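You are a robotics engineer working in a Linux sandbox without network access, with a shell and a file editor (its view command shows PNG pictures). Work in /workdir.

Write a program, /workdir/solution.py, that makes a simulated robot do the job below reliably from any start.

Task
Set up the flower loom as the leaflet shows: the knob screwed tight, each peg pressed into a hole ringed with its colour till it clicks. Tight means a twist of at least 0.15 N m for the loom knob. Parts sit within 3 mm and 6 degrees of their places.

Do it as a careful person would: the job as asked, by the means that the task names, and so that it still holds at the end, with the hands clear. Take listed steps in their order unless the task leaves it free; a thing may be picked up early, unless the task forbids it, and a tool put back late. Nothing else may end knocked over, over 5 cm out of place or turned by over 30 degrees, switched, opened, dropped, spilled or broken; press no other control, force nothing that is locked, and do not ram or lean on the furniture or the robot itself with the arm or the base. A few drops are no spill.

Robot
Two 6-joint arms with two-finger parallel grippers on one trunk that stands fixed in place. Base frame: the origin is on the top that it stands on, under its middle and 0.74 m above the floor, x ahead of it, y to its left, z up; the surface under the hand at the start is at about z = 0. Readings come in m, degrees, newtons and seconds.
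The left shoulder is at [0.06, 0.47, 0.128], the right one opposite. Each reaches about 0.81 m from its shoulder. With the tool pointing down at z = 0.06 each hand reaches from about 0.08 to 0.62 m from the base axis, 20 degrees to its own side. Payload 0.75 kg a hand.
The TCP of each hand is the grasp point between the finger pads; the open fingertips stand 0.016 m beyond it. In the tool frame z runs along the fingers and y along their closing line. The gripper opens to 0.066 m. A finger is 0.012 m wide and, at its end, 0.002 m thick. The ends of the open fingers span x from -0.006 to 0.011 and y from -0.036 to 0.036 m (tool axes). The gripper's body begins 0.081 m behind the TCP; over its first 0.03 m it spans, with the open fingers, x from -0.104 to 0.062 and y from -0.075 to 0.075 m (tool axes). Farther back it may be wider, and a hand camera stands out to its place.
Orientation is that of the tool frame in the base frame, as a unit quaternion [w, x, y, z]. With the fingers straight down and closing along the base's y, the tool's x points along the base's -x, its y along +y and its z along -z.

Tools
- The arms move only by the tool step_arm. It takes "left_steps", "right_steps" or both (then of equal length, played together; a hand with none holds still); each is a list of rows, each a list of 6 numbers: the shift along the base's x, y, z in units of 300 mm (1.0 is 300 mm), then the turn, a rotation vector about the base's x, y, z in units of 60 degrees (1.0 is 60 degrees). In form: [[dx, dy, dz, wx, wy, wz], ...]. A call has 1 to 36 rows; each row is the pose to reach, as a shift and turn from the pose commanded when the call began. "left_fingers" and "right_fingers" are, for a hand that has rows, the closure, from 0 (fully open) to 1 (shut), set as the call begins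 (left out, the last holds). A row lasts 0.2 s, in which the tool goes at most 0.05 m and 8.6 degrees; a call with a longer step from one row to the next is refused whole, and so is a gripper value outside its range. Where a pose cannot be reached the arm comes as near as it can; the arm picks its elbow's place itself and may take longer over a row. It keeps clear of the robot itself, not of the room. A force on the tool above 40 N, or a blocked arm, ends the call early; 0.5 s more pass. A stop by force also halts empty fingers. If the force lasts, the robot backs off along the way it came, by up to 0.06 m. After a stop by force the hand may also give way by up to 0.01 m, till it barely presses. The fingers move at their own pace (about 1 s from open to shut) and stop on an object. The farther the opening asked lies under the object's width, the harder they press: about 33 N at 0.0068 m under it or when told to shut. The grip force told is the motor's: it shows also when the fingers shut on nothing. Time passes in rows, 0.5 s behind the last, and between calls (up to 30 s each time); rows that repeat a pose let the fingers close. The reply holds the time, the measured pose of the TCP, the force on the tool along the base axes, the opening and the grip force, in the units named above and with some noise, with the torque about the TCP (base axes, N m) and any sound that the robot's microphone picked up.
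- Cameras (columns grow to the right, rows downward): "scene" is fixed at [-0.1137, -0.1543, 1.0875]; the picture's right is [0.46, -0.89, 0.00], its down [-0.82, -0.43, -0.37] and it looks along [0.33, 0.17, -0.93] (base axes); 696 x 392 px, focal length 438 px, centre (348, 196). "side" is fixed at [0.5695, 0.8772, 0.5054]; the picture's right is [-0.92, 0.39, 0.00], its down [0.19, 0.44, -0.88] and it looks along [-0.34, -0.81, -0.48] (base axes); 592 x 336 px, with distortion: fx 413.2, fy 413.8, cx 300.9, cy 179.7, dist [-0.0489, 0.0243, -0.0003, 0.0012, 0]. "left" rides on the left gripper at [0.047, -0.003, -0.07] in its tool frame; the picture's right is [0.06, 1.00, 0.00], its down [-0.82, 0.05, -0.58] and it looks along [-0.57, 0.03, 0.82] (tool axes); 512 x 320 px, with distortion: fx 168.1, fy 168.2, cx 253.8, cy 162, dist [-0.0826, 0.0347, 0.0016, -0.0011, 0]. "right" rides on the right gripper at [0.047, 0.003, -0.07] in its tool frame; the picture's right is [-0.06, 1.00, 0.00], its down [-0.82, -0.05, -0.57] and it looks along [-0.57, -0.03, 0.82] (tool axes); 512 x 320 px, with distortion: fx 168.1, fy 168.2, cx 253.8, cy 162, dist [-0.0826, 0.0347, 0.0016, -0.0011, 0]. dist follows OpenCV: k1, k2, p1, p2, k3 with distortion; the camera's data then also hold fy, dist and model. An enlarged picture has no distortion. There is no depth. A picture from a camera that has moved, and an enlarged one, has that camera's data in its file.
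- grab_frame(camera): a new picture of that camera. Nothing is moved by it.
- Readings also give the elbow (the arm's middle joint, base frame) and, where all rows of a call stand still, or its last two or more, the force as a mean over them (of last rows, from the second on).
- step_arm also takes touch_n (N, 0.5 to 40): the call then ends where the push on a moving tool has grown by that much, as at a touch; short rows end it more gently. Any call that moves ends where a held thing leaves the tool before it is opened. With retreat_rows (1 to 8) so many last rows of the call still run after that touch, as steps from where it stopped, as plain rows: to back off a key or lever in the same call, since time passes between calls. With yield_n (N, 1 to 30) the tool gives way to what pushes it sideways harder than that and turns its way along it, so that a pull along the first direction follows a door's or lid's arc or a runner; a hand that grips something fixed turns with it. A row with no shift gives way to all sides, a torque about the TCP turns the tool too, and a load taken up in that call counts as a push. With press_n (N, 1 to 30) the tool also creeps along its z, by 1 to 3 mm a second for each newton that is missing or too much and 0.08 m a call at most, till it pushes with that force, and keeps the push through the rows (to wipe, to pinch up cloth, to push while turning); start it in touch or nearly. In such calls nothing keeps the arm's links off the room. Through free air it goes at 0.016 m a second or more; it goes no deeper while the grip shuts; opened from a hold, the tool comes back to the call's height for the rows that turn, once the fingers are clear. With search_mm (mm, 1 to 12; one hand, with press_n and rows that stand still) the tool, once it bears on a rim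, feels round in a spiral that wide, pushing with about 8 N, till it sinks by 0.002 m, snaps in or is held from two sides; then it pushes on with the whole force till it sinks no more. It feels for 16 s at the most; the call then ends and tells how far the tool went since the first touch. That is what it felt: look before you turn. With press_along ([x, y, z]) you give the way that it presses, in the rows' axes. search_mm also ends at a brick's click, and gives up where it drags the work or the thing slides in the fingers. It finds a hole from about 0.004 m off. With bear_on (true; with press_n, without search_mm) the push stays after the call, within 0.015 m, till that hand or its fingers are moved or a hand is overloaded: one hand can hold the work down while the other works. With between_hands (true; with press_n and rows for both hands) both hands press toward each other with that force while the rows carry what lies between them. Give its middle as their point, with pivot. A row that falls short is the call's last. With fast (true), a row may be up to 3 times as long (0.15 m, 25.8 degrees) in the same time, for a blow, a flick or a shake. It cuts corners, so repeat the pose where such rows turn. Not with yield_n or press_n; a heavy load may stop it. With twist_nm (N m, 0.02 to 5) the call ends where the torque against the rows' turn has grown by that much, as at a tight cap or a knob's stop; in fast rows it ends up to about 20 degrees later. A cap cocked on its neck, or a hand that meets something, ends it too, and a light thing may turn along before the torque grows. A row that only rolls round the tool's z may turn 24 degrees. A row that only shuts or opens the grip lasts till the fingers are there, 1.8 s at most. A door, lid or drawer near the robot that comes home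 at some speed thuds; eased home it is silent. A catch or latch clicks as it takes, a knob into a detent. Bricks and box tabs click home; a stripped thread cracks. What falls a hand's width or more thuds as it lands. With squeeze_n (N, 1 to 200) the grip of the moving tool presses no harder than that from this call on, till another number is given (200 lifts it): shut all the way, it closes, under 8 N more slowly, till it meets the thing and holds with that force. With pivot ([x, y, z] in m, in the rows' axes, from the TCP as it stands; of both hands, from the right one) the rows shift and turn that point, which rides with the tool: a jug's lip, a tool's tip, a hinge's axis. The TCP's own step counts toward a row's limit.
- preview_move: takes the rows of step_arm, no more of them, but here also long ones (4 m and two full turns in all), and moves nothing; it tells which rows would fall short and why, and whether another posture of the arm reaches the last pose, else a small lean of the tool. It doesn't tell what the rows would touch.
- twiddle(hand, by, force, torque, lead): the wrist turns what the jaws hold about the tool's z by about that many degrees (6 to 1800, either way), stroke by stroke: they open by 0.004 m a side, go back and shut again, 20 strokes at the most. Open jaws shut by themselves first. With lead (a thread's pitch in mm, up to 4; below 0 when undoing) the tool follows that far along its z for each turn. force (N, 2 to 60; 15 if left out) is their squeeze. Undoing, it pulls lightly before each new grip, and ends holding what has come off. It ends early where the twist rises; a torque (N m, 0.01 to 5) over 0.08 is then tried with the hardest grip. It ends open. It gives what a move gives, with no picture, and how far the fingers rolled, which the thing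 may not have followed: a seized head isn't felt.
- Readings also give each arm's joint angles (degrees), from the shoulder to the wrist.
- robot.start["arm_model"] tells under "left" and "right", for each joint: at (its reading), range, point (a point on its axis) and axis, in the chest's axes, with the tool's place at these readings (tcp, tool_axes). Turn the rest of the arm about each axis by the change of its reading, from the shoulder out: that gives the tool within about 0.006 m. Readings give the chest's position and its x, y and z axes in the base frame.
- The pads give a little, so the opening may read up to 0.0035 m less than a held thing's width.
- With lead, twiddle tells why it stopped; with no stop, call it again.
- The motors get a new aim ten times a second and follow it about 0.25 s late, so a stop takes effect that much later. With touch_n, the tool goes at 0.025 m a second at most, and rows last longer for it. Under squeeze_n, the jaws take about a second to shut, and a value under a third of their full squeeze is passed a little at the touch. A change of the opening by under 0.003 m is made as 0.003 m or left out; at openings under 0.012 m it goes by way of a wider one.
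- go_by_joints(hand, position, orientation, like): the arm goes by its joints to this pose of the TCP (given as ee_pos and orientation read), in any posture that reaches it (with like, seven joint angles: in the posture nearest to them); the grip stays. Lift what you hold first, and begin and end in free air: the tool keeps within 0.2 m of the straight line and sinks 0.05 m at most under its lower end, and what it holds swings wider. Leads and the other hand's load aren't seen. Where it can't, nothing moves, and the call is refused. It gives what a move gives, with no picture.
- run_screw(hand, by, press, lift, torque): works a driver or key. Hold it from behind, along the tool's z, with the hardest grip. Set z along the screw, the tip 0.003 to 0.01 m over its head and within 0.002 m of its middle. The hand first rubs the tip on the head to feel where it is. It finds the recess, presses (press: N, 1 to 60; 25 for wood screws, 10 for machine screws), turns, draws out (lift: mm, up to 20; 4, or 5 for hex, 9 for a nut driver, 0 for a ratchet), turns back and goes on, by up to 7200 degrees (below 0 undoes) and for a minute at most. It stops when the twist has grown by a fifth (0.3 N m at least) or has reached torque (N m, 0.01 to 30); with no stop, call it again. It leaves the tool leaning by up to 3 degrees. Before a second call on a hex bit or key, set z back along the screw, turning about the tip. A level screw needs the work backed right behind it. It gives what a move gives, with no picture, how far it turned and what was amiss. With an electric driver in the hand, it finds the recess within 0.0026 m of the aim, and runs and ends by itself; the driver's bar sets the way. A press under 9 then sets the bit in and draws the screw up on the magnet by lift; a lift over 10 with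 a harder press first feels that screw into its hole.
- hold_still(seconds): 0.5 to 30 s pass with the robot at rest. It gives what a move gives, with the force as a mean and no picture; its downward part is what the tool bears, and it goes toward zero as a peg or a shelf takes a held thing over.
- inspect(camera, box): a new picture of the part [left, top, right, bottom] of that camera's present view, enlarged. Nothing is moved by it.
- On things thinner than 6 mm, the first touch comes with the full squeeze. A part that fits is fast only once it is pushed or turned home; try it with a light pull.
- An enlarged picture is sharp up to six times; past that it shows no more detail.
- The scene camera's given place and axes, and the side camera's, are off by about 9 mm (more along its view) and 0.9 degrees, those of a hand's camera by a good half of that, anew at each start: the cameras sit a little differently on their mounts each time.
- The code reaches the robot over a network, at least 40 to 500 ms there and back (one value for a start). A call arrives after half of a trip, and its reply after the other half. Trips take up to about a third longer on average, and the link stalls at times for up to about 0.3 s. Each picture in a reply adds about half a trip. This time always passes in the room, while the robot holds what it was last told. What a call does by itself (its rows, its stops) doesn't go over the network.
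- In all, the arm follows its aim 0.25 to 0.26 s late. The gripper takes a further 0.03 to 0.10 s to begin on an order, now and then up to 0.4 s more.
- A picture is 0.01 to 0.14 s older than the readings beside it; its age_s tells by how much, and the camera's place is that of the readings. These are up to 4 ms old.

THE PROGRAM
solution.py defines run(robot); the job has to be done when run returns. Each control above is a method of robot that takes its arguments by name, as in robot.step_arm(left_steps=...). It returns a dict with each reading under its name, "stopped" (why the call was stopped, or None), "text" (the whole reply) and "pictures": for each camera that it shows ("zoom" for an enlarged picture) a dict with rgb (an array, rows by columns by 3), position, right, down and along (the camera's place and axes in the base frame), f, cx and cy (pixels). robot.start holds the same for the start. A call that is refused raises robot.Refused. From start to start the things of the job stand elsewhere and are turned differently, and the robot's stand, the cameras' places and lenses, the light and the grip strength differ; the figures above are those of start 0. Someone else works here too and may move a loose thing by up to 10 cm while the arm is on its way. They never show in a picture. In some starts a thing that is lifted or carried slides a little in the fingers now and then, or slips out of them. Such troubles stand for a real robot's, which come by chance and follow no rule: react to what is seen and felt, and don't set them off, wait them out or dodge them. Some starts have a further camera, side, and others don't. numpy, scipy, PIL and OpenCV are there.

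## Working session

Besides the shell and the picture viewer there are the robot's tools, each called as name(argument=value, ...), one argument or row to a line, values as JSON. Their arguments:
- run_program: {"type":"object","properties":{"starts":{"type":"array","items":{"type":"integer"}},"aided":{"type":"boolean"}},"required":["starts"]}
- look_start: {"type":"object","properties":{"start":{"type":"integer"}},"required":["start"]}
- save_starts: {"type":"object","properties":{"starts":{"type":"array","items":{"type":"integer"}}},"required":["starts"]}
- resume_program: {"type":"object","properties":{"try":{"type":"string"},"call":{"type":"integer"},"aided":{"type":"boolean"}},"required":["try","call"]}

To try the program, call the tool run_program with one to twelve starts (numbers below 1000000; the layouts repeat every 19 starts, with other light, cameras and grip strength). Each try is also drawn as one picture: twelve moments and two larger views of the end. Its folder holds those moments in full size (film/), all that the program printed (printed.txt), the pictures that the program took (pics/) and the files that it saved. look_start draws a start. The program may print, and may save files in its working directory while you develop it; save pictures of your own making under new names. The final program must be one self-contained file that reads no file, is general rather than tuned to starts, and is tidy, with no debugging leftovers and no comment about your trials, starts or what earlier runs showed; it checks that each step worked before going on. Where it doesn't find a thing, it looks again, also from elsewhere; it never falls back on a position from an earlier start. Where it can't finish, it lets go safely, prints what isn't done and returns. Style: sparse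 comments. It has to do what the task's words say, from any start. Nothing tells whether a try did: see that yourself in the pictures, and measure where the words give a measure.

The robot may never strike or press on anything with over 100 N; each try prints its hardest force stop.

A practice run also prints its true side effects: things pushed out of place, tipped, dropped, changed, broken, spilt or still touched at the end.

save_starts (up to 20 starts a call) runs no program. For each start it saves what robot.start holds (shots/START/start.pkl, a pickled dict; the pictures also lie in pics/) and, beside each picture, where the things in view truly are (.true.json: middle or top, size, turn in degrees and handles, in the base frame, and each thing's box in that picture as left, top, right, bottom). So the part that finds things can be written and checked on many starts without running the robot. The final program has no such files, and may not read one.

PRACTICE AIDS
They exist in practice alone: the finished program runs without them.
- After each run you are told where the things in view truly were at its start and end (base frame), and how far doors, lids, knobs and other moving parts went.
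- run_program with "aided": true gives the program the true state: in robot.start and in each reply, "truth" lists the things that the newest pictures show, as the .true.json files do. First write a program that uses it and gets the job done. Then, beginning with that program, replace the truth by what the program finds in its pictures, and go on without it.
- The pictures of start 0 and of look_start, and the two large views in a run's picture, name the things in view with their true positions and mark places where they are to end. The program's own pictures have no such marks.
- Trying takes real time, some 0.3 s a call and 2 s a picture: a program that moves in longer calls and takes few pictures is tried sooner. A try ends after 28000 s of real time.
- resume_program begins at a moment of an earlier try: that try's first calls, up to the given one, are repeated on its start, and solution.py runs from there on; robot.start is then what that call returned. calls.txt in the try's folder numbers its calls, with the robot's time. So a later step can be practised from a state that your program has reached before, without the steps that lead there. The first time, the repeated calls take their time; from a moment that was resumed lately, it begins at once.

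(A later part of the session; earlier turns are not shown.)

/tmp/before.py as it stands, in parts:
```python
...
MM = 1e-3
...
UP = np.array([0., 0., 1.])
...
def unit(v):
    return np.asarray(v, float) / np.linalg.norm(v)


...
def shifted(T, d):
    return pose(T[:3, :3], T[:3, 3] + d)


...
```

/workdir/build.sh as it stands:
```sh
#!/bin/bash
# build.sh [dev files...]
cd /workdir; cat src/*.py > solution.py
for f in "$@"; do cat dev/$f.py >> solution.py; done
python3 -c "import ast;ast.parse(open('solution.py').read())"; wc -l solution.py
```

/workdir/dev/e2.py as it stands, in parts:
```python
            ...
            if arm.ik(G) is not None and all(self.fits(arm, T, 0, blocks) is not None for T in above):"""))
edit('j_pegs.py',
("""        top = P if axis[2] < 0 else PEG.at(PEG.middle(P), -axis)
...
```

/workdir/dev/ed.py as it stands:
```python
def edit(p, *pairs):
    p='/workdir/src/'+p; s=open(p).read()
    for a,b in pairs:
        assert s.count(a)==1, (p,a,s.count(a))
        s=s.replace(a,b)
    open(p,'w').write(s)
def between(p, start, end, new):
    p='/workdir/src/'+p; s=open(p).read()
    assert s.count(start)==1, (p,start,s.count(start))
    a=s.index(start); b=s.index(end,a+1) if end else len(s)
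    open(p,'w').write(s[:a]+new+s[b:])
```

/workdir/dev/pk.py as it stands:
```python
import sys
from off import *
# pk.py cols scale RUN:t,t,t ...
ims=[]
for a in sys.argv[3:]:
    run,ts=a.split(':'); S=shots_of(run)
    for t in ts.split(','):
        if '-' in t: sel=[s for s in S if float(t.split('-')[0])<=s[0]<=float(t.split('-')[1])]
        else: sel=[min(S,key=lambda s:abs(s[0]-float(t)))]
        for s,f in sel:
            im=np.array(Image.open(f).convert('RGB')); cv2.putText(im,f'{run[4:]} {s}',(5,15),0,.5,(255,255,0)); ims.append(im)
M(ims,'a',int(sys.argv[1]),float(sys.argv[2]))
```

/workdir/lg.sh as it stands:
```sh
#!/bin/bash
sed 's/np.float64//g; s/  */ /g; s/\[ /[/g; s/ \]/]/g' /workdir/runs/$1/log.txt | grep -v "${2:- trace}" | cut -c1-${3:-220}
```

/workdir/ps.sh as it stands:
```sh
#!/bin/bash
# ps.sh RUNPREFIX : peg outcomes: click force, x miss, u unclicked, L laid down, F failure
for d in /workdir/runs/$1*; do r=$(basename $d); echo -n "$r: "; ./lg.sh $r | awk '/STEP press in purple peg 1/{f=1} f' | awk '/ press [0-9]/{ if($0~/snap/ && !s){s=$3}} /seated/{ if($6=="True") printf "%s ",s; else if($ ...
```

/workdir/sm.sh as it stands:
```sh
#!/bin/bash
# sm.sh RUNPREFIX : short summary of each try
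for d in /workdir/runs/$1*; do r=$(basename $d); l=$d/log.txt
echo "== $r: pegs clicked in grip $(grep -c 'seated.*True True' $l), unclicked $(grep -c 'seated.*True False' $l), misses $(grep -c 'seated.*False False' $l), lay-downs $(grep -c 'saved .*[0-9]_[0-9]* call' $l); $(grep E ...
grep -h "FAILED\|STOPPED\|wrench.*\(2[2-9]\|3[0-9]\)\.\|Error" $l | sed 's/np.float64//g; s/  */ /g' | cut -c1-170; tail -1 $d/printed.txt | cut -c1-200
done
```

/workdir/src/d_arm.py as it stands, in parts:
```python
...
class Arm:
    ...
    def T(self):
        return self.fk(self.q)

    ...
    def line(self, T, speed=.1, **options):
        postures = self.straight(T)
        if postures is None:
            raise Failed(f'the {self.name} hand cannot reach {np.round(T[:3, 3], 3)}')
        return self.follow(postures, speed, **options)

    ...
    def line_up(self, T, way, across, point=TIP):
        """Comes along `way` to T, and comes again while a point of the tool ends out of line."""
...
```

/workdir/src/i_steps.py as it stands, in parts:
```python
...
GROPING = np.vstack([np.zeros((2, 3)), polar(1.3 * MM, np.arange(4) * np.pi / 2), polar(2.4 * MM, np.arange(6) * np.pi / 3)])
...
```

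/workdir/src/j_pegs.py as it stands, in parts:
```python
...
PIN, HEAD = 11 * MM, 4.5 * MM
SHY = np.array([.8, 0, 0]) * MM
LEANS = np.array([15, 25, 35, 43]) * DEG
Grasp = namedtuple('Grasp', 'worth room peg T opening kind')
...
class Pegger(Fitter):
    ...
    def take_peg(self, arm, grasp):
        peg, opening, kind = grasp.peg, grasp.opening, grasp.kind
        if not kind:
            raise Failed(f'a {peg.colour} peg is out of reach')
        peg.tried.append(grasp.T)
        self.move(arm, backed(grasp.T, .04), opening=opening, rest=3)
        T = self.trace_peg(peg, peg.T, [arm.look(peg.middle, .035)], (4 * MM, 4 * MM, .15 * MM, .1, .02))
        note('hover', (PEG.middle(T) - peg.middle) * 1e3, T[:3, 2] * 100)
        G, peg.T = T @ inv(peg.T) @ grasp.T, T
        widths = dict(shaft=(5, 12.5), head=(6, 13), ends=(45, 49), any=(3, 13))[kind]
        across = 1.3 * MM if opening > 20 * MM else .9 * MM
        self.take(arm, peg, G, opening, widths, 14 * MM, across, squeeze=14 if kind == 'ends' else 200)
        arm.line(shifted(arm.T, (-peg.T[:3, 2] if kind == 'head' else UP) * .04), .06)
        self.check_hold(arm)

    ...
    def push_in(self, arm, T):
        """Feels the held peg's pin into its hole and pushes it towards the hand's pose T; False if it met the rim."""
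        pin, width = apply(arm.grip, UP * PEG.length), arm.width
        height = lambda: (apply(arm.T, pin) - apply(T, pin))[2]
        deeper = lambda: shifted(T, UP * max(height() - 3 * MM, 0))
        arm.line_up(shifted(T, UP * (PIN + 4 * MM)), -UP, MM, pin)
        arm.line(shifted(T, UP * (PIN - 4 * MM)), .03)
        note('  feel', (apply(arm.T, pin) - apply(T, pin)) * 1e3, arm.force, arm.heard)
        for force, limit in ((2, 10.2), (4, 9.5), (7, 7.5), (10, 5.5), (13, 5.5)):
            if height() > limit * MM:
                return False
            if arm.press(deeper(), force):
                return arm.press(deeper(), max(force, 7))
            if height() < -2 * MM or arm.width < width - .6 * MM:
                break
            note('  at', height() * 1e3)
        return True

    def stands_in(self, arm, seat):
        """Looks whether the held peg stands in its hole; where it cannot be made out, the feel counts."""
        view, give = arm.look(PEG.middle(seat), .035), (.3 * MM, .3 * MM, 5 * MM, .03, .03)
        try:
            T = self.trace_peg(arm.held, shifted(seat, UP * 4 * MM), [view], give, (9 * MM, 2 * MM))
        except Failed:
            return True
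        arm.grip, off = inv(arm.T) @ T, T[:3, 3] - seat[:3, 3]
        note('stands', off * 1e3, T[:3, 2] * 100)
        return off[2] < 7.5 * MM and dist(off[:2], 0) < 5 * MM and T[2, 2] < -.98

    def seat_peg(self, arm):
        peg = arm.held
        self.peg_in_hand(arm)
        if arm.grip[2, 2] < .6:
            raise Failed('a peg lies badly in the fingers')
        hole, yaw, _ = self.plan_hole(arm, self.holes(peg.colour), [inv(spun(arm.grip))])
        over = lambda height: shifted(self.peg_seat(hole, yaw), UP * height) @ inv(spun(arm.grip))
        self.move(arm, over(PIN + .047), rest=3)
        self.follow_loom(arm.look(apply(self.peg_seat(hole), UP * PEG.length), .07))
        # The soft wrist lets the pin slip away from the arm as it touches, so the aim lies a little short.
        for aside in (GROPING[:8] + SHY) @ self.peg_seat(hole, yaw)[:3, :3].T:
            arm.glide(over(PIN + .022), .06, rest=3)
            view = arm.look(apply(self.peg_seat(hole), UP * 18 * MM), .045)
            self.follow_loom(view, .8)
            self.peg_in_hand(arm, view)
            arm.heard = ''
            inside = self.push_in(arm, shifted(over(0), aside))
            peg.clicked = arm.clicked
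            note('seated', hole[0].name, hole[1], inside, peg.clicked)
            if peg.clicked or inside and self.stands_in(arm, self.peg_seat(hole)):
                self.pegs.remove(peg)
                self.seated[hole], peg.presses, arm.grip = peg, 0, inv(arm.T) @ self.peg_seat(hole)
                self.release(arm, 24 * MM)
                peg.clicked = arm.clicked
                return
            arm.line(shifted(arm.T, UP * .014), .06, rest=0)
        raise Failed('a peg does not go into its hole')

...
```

```bash
cd /workdir; ./ps.sh 055; ./sm.sh 055; cd dev; python3 t_miss.py 055
```

```text
055_start68: 7 7 7 10 4 u (P)L4 10 u (P)u (P)4 4 7 4 FF7 7 
055_start69: u (P)7 L4 7 L7 7 7 7 7 7 L7 u (P)L4 L4 10 7 
055_start71: L4 7 7 10 7 4 Lu (P)4 4 7 7 FL7 4 4 4 L7 
055_start72: u 4 10 10 4 u (P)7 u (P)u (P)7 7 FL7 L7 7 4 7 
055_start73: L7 u (P)Fu (P)7 10 L7 u (P)7 L7 7 7 Lx10 u (P)4 7 4 Fx7 
055_start84: L7 10 4 7 7 7 7 4 4 7 L4 x7 4 7 u (P)7 
== 055_start68: pegs clicked in grip 13, unclicked 3, misses 0, lay-downs 1; 1801.0 END cpu 113.99 MB 376
 544.5 wrench [26.6 35.7 27.5 35.4] 
1632.2 STOPPED step_arm stopped in row 25 (left hand): the held thing left the tool; the commanded pose is now the measured one
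1632.2 FAILED Stopped('the left arm was stopped: stopped in row 25 (left hand): the held thing left the tool; the commanded pose is now the measured one')
1633.4 FAILED Failed('the peg slipped out of the left hand')
The loom is set up.
== 055_start69: pegs clicked in grip 14, unclicked 2, misses 0, lay-downs 5; 1944.3 END cpu 126.52 MB 376
 551.0 wrench [36.7 34.6 31.4] 
The loom is set up.
== 055_start71: pegs clicked in grip 15, unclicked 1, misses 0, lay-downs 4; 1962.2 END cpu 123.9 MB 375
 548.3 STOPPED step_arm stopped in row 30 (right hand): the held thing left the tool; the commanded pose is now the measured one
 578.4 wrench [30.7 38.8 42.2] 
1506.3 FAILED Failed('a teal peg is not where it should be')
The loom is set up.
== 055_start72: pegs clicked in grip 12, unclicked 4, misses 0, lay-downs 2; 1996.8 END cpu 111.03 MB 376
 598.2 STOPPED step_arm stopped in row 32 (left hand): the held thing left the tool; the commanded pose is now the measured one
 626.9 wrench [28.1 37.6 43.3] 
1542.5 FAILED Failed('the fingers missed the peg')
The loom is set up.
== 055_start73: pegs clicked in grip 13, unclicked 4, misses 2, lay-downs 4; 2462.1 END cpu 147.46 MB 375
 606.0 STOPPED step_arm stopped in row 32 (right hand): the held thing left the tool; the commanded pose is now the measured one
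 641.4 wrench [23.8 27.2 18.8 28.6 39.5] 
 875.5 FAILED Failed('a purple peg does not seem to be in its hole')
2325.5 FAILED Failed('a peg lies badly in the fingers')
The loom is set up.
== 055_start84: pegs clicked in grip 15, unclicked 1, misses 1, lay-downs 2; 2206.2 END cpu 124.97 MB 376
 638.1 wrench [29.4 29.6 26.6 39.7] 
The loom is set up.
left True feel 50 mean [ 0.28 -0.04  8.28] sd [0.44 0.45 0.64]
left True p2 50 mean [-0.55 -0.04 -0.35] sd [0.63 0.39 0.71]
left True p4 50 mean [-0.63  0.    0.28] sd [0.43 0.37 1.08]
left True p7 49 mean [-0.89  0.05 -0.14] sd [0.43 0.32 0.96]
   dz grip [-0.09  0.02  0.59] [0.95 0.15 1.03] g0 [3.12 0.12 7.58]
left False feel 1 mean [ 1.69 -1.3  11.1 ] sd [0. 0. 0.]
   dz grip [1.2 0.2 0. ] [0. 0. 0.] g0 [1.7 0.1 7.7]
right True feel 44 mean [ 0.57 -0.01  8.34] sd [0.59 0.54 0.66]
right True p2 44 mean [-0.27 -0.02 -0.3 ] sd [0.55 0.38 0.44]
right True p4 44 mean [-0.27 -0.01  0.55] sd [0.7  0.38 1.03]
right True p7 44 mean [-0.73 -0.08  0.09] sd [0.56 0.32 1.24]
   dz grip [-0.15 -0.06  0.47] [0.95 0.22 1.42] g0 [3.22 0.1  7.19]
right False feel 2 mean [ 1.65 -1.17 10.1 ] sd [0.35 0.85 0.5 ]
right False p2 1 mean [ 0.98 -0.27  2.9 ] sd [0. 0. 0.]
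   dz grip [ 0.8  -0.35 -0.4 ] [0.1  0.05 0.  ] g0 [ 1.95 -0.25  7.4 ]
055_start68  left n=10 miss=0 p4 [-0.67 -0.1 ] dg [-0.73 -0.03  0.97]  right n=6 miss=0 p4 [-0.44  0.02] dg [-0.55 -0.1   0.72]
055_start69  left n=8 miss=0 p4 [-0.75  0.01] dg [0.15 0.15 0.37]  right n=8 miss=0 p4 [0.04 0.06] dg [-0.61  0.03  0.97]
055_start71  left n=8 miss=0 p4 [-0.96  0.19] dg [-0.14  0.    0.19]  right n=8 miss=0 p4 [-0.16 -0.09] dg [0.09 0.07 0.09]
055_start72  left n=9 miss=0 p4 [-0.28 -0.03] dg [ 0.36 -0.13  0.46]  right n=7 miss=0 p4 [-0.87 -0.04] dg [-0.31 -0.01  0.79]
055_start73  left n=8 miss=0 p4 [-0.38  0.07] dg [0.4  0.05 0.04]  right n=9 miss=2 p4 [0.08 0.18] dg [ 1.06 -0.36 -0.96]
055_start84  left n=8 miss=1 p4 [-0.91 -0.11] dg [-0.33  0.16  1.37]  right n=8 miss=0 p4 [-0.5  -0.18] dg [-0.61 -0.05  1.29]
```

```bash
cd /workdir; for r in 055_start68 055_start72 055_start73; do ./lg.sh $r | grep -v " trace" | awk '/STEP/{buf=""; n=0} /peg in hand/{buf=""} {buf=buf"\n"$0} /seated.*True False/{n++} /released/{if(n>=1) print buf; n=0}' | grep -v " at " | cut -c1-150; done | head -150
```

```text
 948.4 peg in hand right [1.9 -0.1 6.7] [24.6 0.3 96.9] -> [1.1 -0.2 7.5] [26.8 0.3 96.4] across 0.31
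 952.0 feel [0. 0. 8.1] [0.8 3.2 4.] 
 954.4 press 2 [-0.5 -0.5 0.] [-2.6 -5.2 3.] 10.3 
 957.0 press 4 [-0.5 -0.5 1.5] [2.2 4.4 10.5] 10.3 
 959.6 press 7 [-0.4 -0.3 2.1] [-1.1 -1.9 10.4] 10.3 
 962.2 press 10 [-0.3 -0.7 2.7] [-0.1 -0.7 16.5] 10.3 
 964.5 press 13 [-0.8 -1.4 2.6] [3.2 4.4 19.4] 10.3 
 964.5 seated disc 5 True False
 964.5 stands [0.6 -0.4 0.6] [-1.3 0.3 -100.]
 967.0 released [0.3 0.9 -0.1] 

1220.6 peg in hand right [3.7 0.1 7.3] [25. -0.1 96.8] -> [1.8 -0.4 10.2] [29.5 0.7 95.5] across 0.28
1226.7 feel [-0.3 0.3 8.3] [0.6 1.3 4.7] 
1229.1 press 2 [-0.4 -1.1 -0.] [-0.8 -2.6 7.2] 10.3 
1231.7 press 4 [-0.2 -0.3 1.4] [-2.1 -3.7 8.7] 10.3 
1234.3 press 7 [0.3 -0.4 2.3] [-0.4 -0.4 12.9] 10.3 
1236.6 press 10 [0.2 -0.4 1.6] [0.3 0.4 14.9] 10.3 
1239.0 press 13 [-0. -1.1 1.4] [2.6 7.7 21.2] 10.3 
1239.0 seated ring 6 True False
1239.0 stands [1.1 -0.1 -0.4] [-3.1 0.3 -100.]
1241.5 released [0.5 0.2 0.2] 

1318.4 peg in hand right [2.6 -0.1 6.6] [26. 0.7 96.6] -> [2. -0.2 7.2] [27.6 1. 96.1] across 0.21
1324.6 feel [0.3 0.3 7.3] [0.3 -0.6 5.2] 
1327.2 press 2 [-0.1 -0.2 -1.] [-2.4 -4.4 4.9] 10.6 
1329.7 press 4 [0. -0.2 0.9] [2.4 2. 10.6] 10.6 
1332.3 press 7 [-0.4 -0.5 0.9] [1. 0.1 13.6] 10.6 
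1334.9 press 10 [-0.7 -0.9 0.6] [1.7 1.7 14.] 10.6 
1337.4 press 13 [-0.7 -0.7 -0.1] [0.8 -0.5 14.1] 10.6 
1337.4 seated ring 0 True False
1337.4 stands [-0.5 -0.3 -0.7] [2.8 0.1 -100.]
1340.3 released [-0.2 -0.1 0.2] 

 666.9 peg in hand left [3. 0.1 7.8] [25.3 -5.9 96.6] -> [2.6 0.1 8.5] [26.6 -5.8 96.2] across 0.02
 670.6 feel [-0.2 -0.2 8.7] [-0.2 -1.1 6.9] 
 673.0 press 2 [-1.2 0.9 -0.8] [-3.8 6.7 2.1] 10.6 
 675.7 press 4 [-0.7 0.1 0.6] [-2.2 1.5 7.8] 10.6 
 678.3 press 7 [-0.7 0.3 1.3] [2.1 -1.6 10.7] 10.6 
 680.8 press 10 [-0.5 0.5 -0.1] [1.2 -0.9 12.] 10.6 
 683.2 press 13 [-0.3 1. -0.5] [2.1 -2.4 16.6] 10.6 
 683.2 seated disc 4 True False
 683.2 stands [0.1 0.3 -1.6] [0.2 -0.8 -100.]
 686.2 released [0.8 0.6 0.4] heard: snap

1053.2 peg in hand left [2.6 0.5 13.7] [63.1 -6.5 77.3] -> [7.8 0.1 14.5] [43.8 -4.1 89.8] across 5.49
1057.4 feel [0.7 0. 8.1] [0.4 -0.1 4.4] 
1060.0 press 2 [-0.8 0.9 -0.7] [1.2 -1. 5.] 10.6 
1062.6 press 4 [-0.2 0.8 1.3] [0.8 1. 10.7] 10.6 
1065.2 press 7 [-0.7 0.9 2.3] [-0.7 3.6 12.] 10.6 
1067.9 press 10 [-0.5 0.9 1.6] [1.3 0.4 17.8] 10.6 
1070.5 press 13 [-0.4 2. 1.1] [3.3 0.8 20.] 10.6 
1070.5 seated disc 3 True False
1070.5 stands [-1.3 1.3 1.4] [4.2 -2.2 -99.9]
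1073.5 released [-0.3 0.2 0.2] 

1232.2 peg in hand right [2.5 0.2 7.1] [44.2 0. 89.7] -> [1.2 0.2 9.7] [46.6 0.2 88.5] across 0.34
1236.0 feel [0.7 0.5 7.2] [8.9 11.7 3.4] 
1238.6 press 2 [-0.2 -0.3 0.9] [0.5 -0.6 3.7] 10.3 
1241.2 press 4 [-0.7 -0.9 1.] [1.1 0.2 10.] 10.3 
1244.1 press 7 [-0.8 -1. 2.8] [5.9 6.5 14.] 10.3 
1246.7 press 10 [-1.2 -1.5 2.6] [4.6 3.9 18.6] 10.3 
1249.3 press 13 [-1.3 -1.6 2.6] [0.7 1.4 16.8] 10.3 
1249.3 seated disc 1 True False
1249.3 stands [-0.1 -0.3 1.4] [-0. 1.4 -100.]
1252.0 released [1.4 -0.2 0.7] 

1324.5 peg in hand right [3.3 0.2 8.1] [26.4 0.5 96.5] -> [2.3 0.1 9.8] [27.7 0.4 96.1] across 0.04
1328.2 feel [0.1 -0.4 9.2] [0.3 0.2 3.8] 
1330.7 press 2 [-0.3 -0.1 -0.7] [3.9 5.7 6.2] 10.6 
1333.3 press 4 [-0.6 -0.9 2.1] [-2. -2.8 7.1] 10.6 
1335.9 press 7 [-0.6 -0.7 1.4] [4.4 7.4 14.3] 10.6 
1338.5 press 10 [-0.7 -1.1 1.9] [-0.3 0.1 13.4] 10.6 
1340.9 press 13 [-1.3 -1.6 1.4] [0.8 1.4 18.2] 10.6 
1340.9 seated ring 4 True False
1340.9 stands [0.1 0.6 -1.1] [-1.3 -1.5 -100.]
1343.5 released [1.3 0.2 -0.] 

 847.9 peg in hand left [3.8 0.7 6.9] [26.1 -1.3 96.5] -> [5.2 0.5 4.8] [23.8 -1.1 97.1] across 0.12
 855.9 feel [1.2 -0.8 8.8] [-0.8 2.2 5.8] 
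 858.6 press 2 [1.2 -1.1 3.] [-0.3 -1.4 9.2] 10.5 
 861.3 press 4 [0.4 0.7 -0.8] [-0.3 0.2 7.7] 8.3 
 861.3 seated disc 0 True False
 861.3 stands [0.4 0.5 7.3] [0.9 0.2 -100.]
 864.9 released [0.2 -0.6 -0.] 

 958.3 peg in hand right [1.6 -0.2 8.8] [28.8 -0.1 95.8] -> [2.5 -0.4 7.2] [26.4 -0. 96.4] across 0.05
 962.9 feel [0.4 1.6 8.2] [0.7 1.4 4.8] 
 965.6 press 2 [0.1 -0.1 -0.9] [0.6 4.8 7.8] 10.6 
 968.5 press 4 [0.6 0.7 1.] [-0.7 -1.3 7.4] 10.6 
 971.3 press 7 [0.3 0.6 0.9] [1.6 5.6 13.2] 10.6 
 974.2 press 10 [0.2 0.3 0.3] [-0.2 0.3 11.2] 10.6 
 976.9 press 13 [0.3 0.2 0.1] [1.8 5.9 17.] 10.6 
 976.9 seated disc 2 True False
 976.9 stands [-0.1 -0.1 -0.6] [-0.1 0.4 -100.]
 980.5 released [-0.9 -0.5 -0.1] 

1360.9 peg in hand right [2.6 -0.3 8.4] [28.7 -0.3 95.8] -> [3.1 -0.5 8.3] [26.4 -0.1 96.4] across 0.44
1365.4 feel [0.4 0.9 8.6] [0.6 2. 5.1] 
1368.0 press 2 [-0.1 -0.1 -0.] [0.7 2.5 7.2] 10.6 
1370.8 press 4 [0. 0.7 1.3] [0.4 1.9 10.5] 10.6 
1373.7 press 7 [-0.1 0.1 2.1] [1.2 5.1 16.2] 10.6 
1376.5 press 10 [0.1 -0.6 2.] [0.6 2.8 14.5] 10.6 
1379.1 press 13 [0. -0.6 1.9] [1.8 5.2 19.9] 10.6 
1379.1 seated disc 3 True False
1379.1 stands [-0.4 -0.2 0.4] [1.4 0.5 -100.]
1383.7 released [-0.4 -0.5 -0.1] 

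2004.4 peg in hand right [1.3 -0.2 7.3] [28.4 0.2 95.9] -> [2. -0.5 7.2] [25.9 0.8 96.6] across 0.58
2012.3 feel [0.5 0.8 8.5] [0.3 2.5 5.2] 
2014.9 press 2 [-0.4 -0.1 -0.1] [1.9 3.1 6.6] 10.6 
2017.6 press 4 [-0.3 -0.3 1.1] [-0.4 -1.5 7.4] 10.6 
2020.4 press 7 [-0.5 -0.6 2.3] [0.7 1. 14.4] 10.6 
2023.1 press 10 [-0.3 -0.9 2.5] [-0.2 0.2 15.2] 10.6 
2025.8 press 13 [-0.8 -1.5 2.1] [0.5 1.6 20.] 10.6 
2025.8 seated ring 0 True False
2025.8 stands [-0.5 -0.4 -0.1] [1.6 1.8 -100.]
2029.8 released [-0.6 0.1 0.1] 
```

```bash
cd /workdir; for d in runs/04[3-9]* runs/05*; do [ -f $d/log.txt ] && ./lg.sh $(basename $d) | grep -h "stands" | sed "s/^/$(basename $d) /"; done | cut -c1-100; ./lg.sh 055_start73 | awk '$1>860 && $1<960' | grep -v " at \| trace" | cut -c1-170
```

```text
043_start22 1307.3 stands [0.3 0.2 -1.7] [-1. -1.2 -100.]
043_start25  683.0 stands [0. 0.2 0.1] [0.6 -0.5 -100.]
043_start26  761.2 stands [0.2 -0.2 -1.6] [-0.9 1. -100.]
043_start26 1578.6 stands [-0.2 0.1 0.5] [0.5 -0.3 -100.]
048_start32 1114.3 stands [-0.1 -0.7 0.2] [0.1 2.4 -100.]
048_start32 1499.5 stands [0.8 0.9 -1.7] [-5. -2. -99.9]
048_start32 1695.8 stands [0.6 1. 3.5] [0.4 -0.4 -100.]
048_start47 1677.2 stands [0.2 0.9 -0.3] [0.6 -1.8 -100.]
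048_start47 1789.0 stands [1.7 -1.6 2.7] [-3.6 3.2 -99.9]
050_start51  762.1 stands [0. 0.5 -0.8] [0.5 -1.3 -100.]
050_start57 1762.2 stands [0.3 -0.3 -1.] [-1.5 1.9 -100.]
050_start62 2013.7 stands [-0.1 0.6 5.5] [0.4 -0.9 -100.]
053_start41 1035.7 stands [2.7 0.1 8.8] [-5. -3.3 -99.8]
053_start41 1054.0 stands [0.6 -0.4 0.5] [-1.5 1. -100.]
053_start41 1559.3 stands [1. -0.2 -2.] [-2.9 -0.6 -100.]
055_start68  964.5 stands [0.6 -0.4 0.6] [-1.3 0.3 -100.]
055_start68 1239.0 stands [1.1 -0.1 -0.4] [-3.1 0.3 -100.]
055_start68 1337.4 stands [-0.5 -0.3 -0.7] [2.8 0.1 -100.]
055_start69  631.7 stands [-0.7 0.5 1.1] [1.3 -1.8 -100.]
055_start69 1561.9 stands [0.3 -0.3 -1.9] [-1.5 0.9 -100.]
055_start71 1176.7 stands [0.3 -0.3 -0.7] [-0.4 0.7 -100.]
055_start72  683.2 stands [0.1 0.3 -1.6] [0.2 -0.8 -100.]
055_start72 1070.5 stands [-1.3 1.3 1.4] [4.2 -2.2 -99.9]
055_start72 1249.3 stands [-0.1 -0.3 1.4] [-0. 1.4 -100.]
055_start72 1340.9 stands [0.1 0.6 -1.1] [-1.3 -1.5 -100.]
055_start73  861.3 stands [0.4 0.5 7.3] [0.9 0.2 -100.]
055_start73  976.9 stands [-0.1 -0.1 -0.6] [-0.1 0.4 -100.]
055_start73 1379.1 stands [-0.4 -0.2 0.4] [1.4 0.5 -100.]
055_start73 2025.8 stands [-0.5 -0.4 -0.1] [1.6 1.8 -100.]
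055_start84 2061.4 stands [-0.6 0.5 -0.4] [2. -1.7 -100.]
 861.3 press 4 [0.4 0.7 -0.8] [-0.3 0.2 7.7] 8.3 
 861.3 seated disc 0 True False
 861.3 stands [0.4 0.5 7.3] [0.9 0.2 -100.]
 864.9 released [0.2 -0.6 -0.] 
 866.9 saved purple2 call 385
 866.9 STEP make purple peg 2 click
 868.6 follow [-0.2 0.2 -0.1 0.1 -0. -0.]
 868.6 check disc 0 [25.]
 875.5 pegs purple [244. 7.8 49.5] [87. -49.4 0.4] before 1
 875.5 FAILED Failed('a purple peg does not seem to be in its hole')
 891.8 STEP press in purple peg 2
 899.5 pegs purple [238.1 11.2 49.8] [-86.6 50. 2.4] before 1
 899.5 plan purple shaft 13.0 1.26 [1.4 2.2 40. 13.2 40.] tool z [-2. 1.2 -100.]
 908.2 hover [-0.3 0.1 0.] [-86.9 49.5 1.8]
 916.3 take peg [0.4 0.4 -0.4] width 7.5 [0.4 0.4 -0.1]
 929.4 peg in hand left [23.1 0. 10.7] [-100. -0. -0.5] -> [23. 0.4 10.4] [-99.9 0.8 4.] across 0.6
 934.6 taker sees [0.3 -3.8 1.1] [-1.5 -1.3 100.]
 938.8 taker sees [1.7 0.6 -2.3] [-1.6 -0.5 100.]
 947.9 take peg [-1. -0. 0.5] width 10.3 [-2.6 0.3 0.9]
 951.7 peg in hand right [5.6 -0. 6.6] [26.3 0.1 96.5] -> [1.6 -0.2 8.8] [28.8 -0.1 95.8] across 2.46
 955.4 follow [1. 0.2 -0.9 0. -0.2 -1.1]
 958.3 follow [-0.2 -0. 0.1 -0. -0. 0.]
 958.3 peg in hand right [1.6 -0.2 8.8] [28.8 -0.1 95.8] -> [2.5 -0.4 7.2] [26.4 -0. 96.4] across 0.05
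```

```bash
cd /workdir; python3 dev/pk.py 3 0.8 055_start73:847.9,861.3,875.5; ./lg.sh 055_start68 | awk '$1>1610 && $1<1700' | grep -v " at \| trace" | cut -c1-170;  ./lg.sh 055_start71 | awk '$1>1480 && $1<1560' | grep -v " at \| trace" | cut -c1-170; ./lg.sh 055_start72 | awk '$1>1520 && $1<1600' | grep -v " at \| trace" | cut -c1-170; ./lg.sh 055_start73 | awk '$1>2280 && $1<2400' | grep -v " at \| trace" | cut -c1-170
```

```text
1615.6 hover [-0.2 -0.1 -0.] [28.1 96. 0.2]
1623.5 take peg [0.3 0.3 -0.7] width 45.1 [-0.4 0.7 0.5]
1632.2 STOPPED step_arm stopped in row 25 (left hand): the held thing left the tool; the commanded pose is now the measured one
1632.2 FAILED Stopped('the left arm was stopped: stopped in row 25 (left hand): the held thing left the tool; the commanded pose is now the measured one')
1633.4 FAILED Failed('the peg slipped out of the left hand')
1646.2 STEP press in yellow peg 3
1651.7 pegs yellow [345.3 249.4 13.] [-86.7 -49.8 0.9] before 1
1651.7 plan yellow shaft 24.0 4.0 [7.6 26.3 40. 1.6 40.] tool z [-0.8 -0.4 -100.]
1659.3 hover [-0.8 -0.6 0.] [-86.9 -49.5 -1.]
1666.0 take peg [0.1 0.7 -0.3] width 7.5 [0. 1.2 -0.3]
1678.2 peg in hand left [23.5 -0.2 10.8] [-100. 0.8 -0.1] -> [24.3 -0. 10.2] [-100. -0.2 0.9] across 0.54
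1682.2 taker sees [4.5 -0.7 1.9] [-3.8 -0.7 99.9]
1685.4 taker sees [-1.4 -0.7 1.3] [1.5 0.5 100.]
1690.2 take peg [-0.2 -0.3 -0.6] width 10.3 [-0.3 -0.3 -0.2]
1693.1 peg in hand right [3.3 -0. 7.7] [26.1 0.2 96.5] -> [3.3 0. 7.] [25.9 0.3 96.6] across 0.32
1696.5 follow [-0.6 -0.6 -4.7 0.1 -0. -0.4]
1698.7 follow [-0.3 0.2 -0.4 -0.1 0.1 0.1]
1698.7 peg in hand right [3.1 -0. 7.4] [25.9 0.3 96.6] -> [3.8 0.3 6.4] [24.7 -0.4 96.9] across 0.22
1480.4 press 2 [0.2 0.4 0.2] [3.7 -6.2 8.1] 10.6 
1482.8 press 4 [0.3 0.2 1.6] [2.2 -5.4 11.6] 10.6 
1485.5 press 7 [-0.1 0.9 -1.1] [2.5 -4.8 10.1] 10.6 heard: snap
1487.8 press 7 [0.1 0.6 -0.2] [-0.5 -0.7 8.5] 10.6 heard: snap
1487.8 seated ring 2 True True
1490.3 released [0.1 -0.5 -0.2] heard: snap
1492.2 saved teal3 call 766
1492.2 STEP press in teal peg 4
1498.2 pegs teal [145. 156.8 6.] [-53.9 84.2 0.6] before 1
1498.2 plan teal shaft 24.0 4.0 [7.6 15.9 40. 1.5 40.] tool z [-0.3 0.5 -100.]
1506.3 FAILED Failed('a teal peg is not where it should be')
1523.2 STEP press in teal peg 4
1529.7 pegs teal [114.1 54.5 2.3] [82.4 -55. 13.5] before 1
1539.2 pegs teal [114.9 58.1 5.4] [76. -65. 2.3] yellow [233.2 168.9 13.3] [-95.7 28.6 4.1] before 2
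1539.2 saved teal4_1539 call 784
1539.2 STEP press in teal peg 4
1552.5 pegs teal [115.5 58.4 6.4] [74.3 -66.9 0.5] before 1
1552.5 plan teal shaft 18.0 2.77 [4.6 24.1 40. 0.8 21.2] tool z [-13.6 -15.7 -97.8]
1557.0 hover [0. 0.1 -0.1] [74. -67.3 -2.]
1520.6 saved teal3 call 791
1520.6 STEP press in teal peg 4
1526.9 pegs teal [233.6 202.1 6.] [-99.9 -4.7 1.7] before 1
1526.9 plan teal shaft 18.0 3.25 [4.6 16. 40. 0.4 40.] tool z [-1.7 -0.1 -100.]
1533.0 hover [-0.5 -0. -0.1] [-99.9 -5.2 -0.1]
1542.5 take peg [0.6 0.1 -0.5] width 0.0 [0.4 -0.4 -0.2]
1542.5 FAILED Failed('the fingers missed the peg')
1558.7 STEP press in teal peg 4
1564.8 pegs teal [227.1 124.6 6.6] [97. 21.1 11.7] before 1
1572.6 pegs teal [219.2 122. 5.2] [-99.3 -7.5 9.2] yellow [264.3 282. 12.6] [-0.8 -100. 2.3] before 2
1572.6 saved teal4_1572 call 816
1572.6 STEP press in teal peg 4
1580.9 pegs teal [218.9 123.4 6.4] [-99.2 -12.1 2.4] before 1
1580.9 plan teal shaft 24.0 4.0 [7.6 40. 40. 1.8 40.] tool z [-2.4 -0.3 -100.]
1587.0 hover [-0.8 -0. -0.1] [-99.2 -12.5 0.1]
1594.0 take peg [-0.7 0.3 -0.] width 7.8 [-0.2 -0.4 0.1]
2280.8 press 2 [-0.3 0.8 -0.6] [-0.8 6.5 4.] 10.5 
2283.8 press 4 [-0.5 0.8 -1.1] [1. 0.7 6.] 10.5 heard: snap
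2286.6 press 7 [-0.3 1. 0.1] [0.6 -6.8 15.] 10.6 heard: snap
2286.6 seated ring 5 True True
2289.5 released [0.3 0.2 -0.1] heard: snap
2291.6 saved yellow3 call 1038
2291.6 STEP press in yellow peg 4
2300.4 pegs yellow [286.4 387. 8.6] [-91.2 36.1 -19.7] before 1
2300.4 plan yellow shaft 24.0 1.61 [7.6 29.5 40. 0.4 33.5] tool z [-13.7 -16.2 -97.7]
2309.4 hover [-0.3 0.1 0.] [-91. 35.7 -20.9]
2318.0 take peg [0.5 0.3 -0.5] width 7.6 [1.7 4.5 -1.2]
2325.5 peg in hand left [17.5 -0.2 7.2] [-96.7 1.1 25.3] -> [17.5 0.3 7.1] [-98.5 0.7 17.3] across 1.06
2325.5 FAILED Failed('a peg lies badly in the fingers')
2344.9 released [-0. 5.8 -0.2] heard: snap
2355.0 STEP press in yellow peg 4
2362.2 pegs yellow [339.4 99.1 6.4] [60. -80. -0.3] before 1
2362.2 plan yellow shaft 24.0 4.0 [7.6 24.7 40. 1.4 40.] tool z [-0.2 0.3 -100.]
2366.4 hover [0.4 0.1 -0.] [60.3 -79.7 -3.]
2374.7 take peg [-1.8 0.3 -0.6] width 7.8 [-1.5 -3. -0.6]
2382.7 peg in hand left [25. -0. 11.1] [-100. 0.2 0.2] -> [24.7 0.5 9.8] [-100. 0.2 1.6] across 0.98
2387.9 taker sees [2.4 -3.7 -2.3] [-5.5 -1.6 99.8]
2392.0 taker sees [0.1 0. -0.5] [0.1 0.1 100.]
2398.4 take peg [-0.1 0.7 0.5] width 10.6 [-0.6 0.3 0.4]
```

View /workdir/v/a.png

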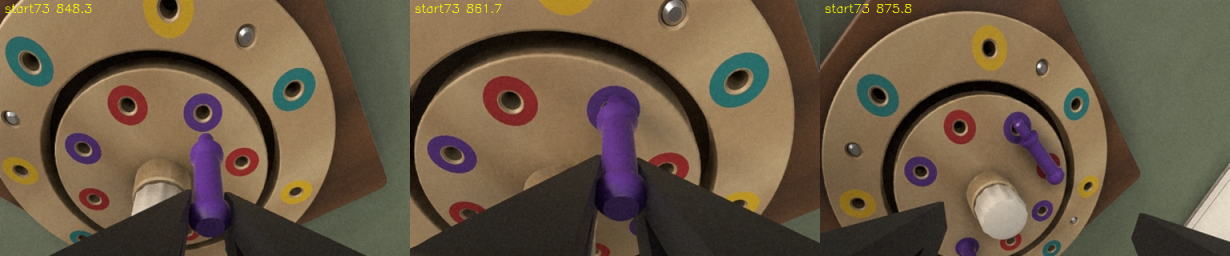

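```bash
cd /workdir/dev; cat > e3.py <<'E'
from ed import *
edit('j_pegs.py',("ends=(45, 49)","ends=(45.5, 49)"),
("SHY = np.array([.8, 0, 0]) * MM\n",""),
("        # The soft wrist lets the pin slip away from the arm as it touches, so the aim lies a little short.\n        for aside in (GROPING[:8] + SHY) @","        for aside in GROPING[:8] @"),
("""        arm.line_up(shifted(T, UP * (PIN + 4 * MM)), -UP, MM, pin)
        arm.line(shifted(T, UP * (PIN - 4 * MM)), .03)
""","""        # The soft wrist lets the pin slip away from the arm as it touches, so it comes in a little short.
        entry = shifted(T, UP * PIN + unit(T[:3, 0] * [1, 1, 0]) * .8 * MM)
        arm.line_up(shifted(entry, UP * 4 * MM), -UP, MM, pin)
        arm.line(shifted(entry, -UP * 4 * MM), .03)
"""),
("off[2] < 7.5 * MM","off[2] < 5 * MM"))
E
python3 e3.py; cd ..; ./build.sh dbg; grep -n "explain" src/*.py
```

```text
2459 solution.py
src/g_find.py:153:    def explain(batches, near, least):
src/g_find.py:167:    doubted = [T for T in known if not explain([[T, PEG.at(PEG.middle(T), -T[:3, 2])]], left, .8)]
src/g_find.py:186:        if not explain(batches + [peg_guesses(view, px, z) for z in levels[1:]], near, .4):
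src/k_run.py:90:            explain(trouble)
```

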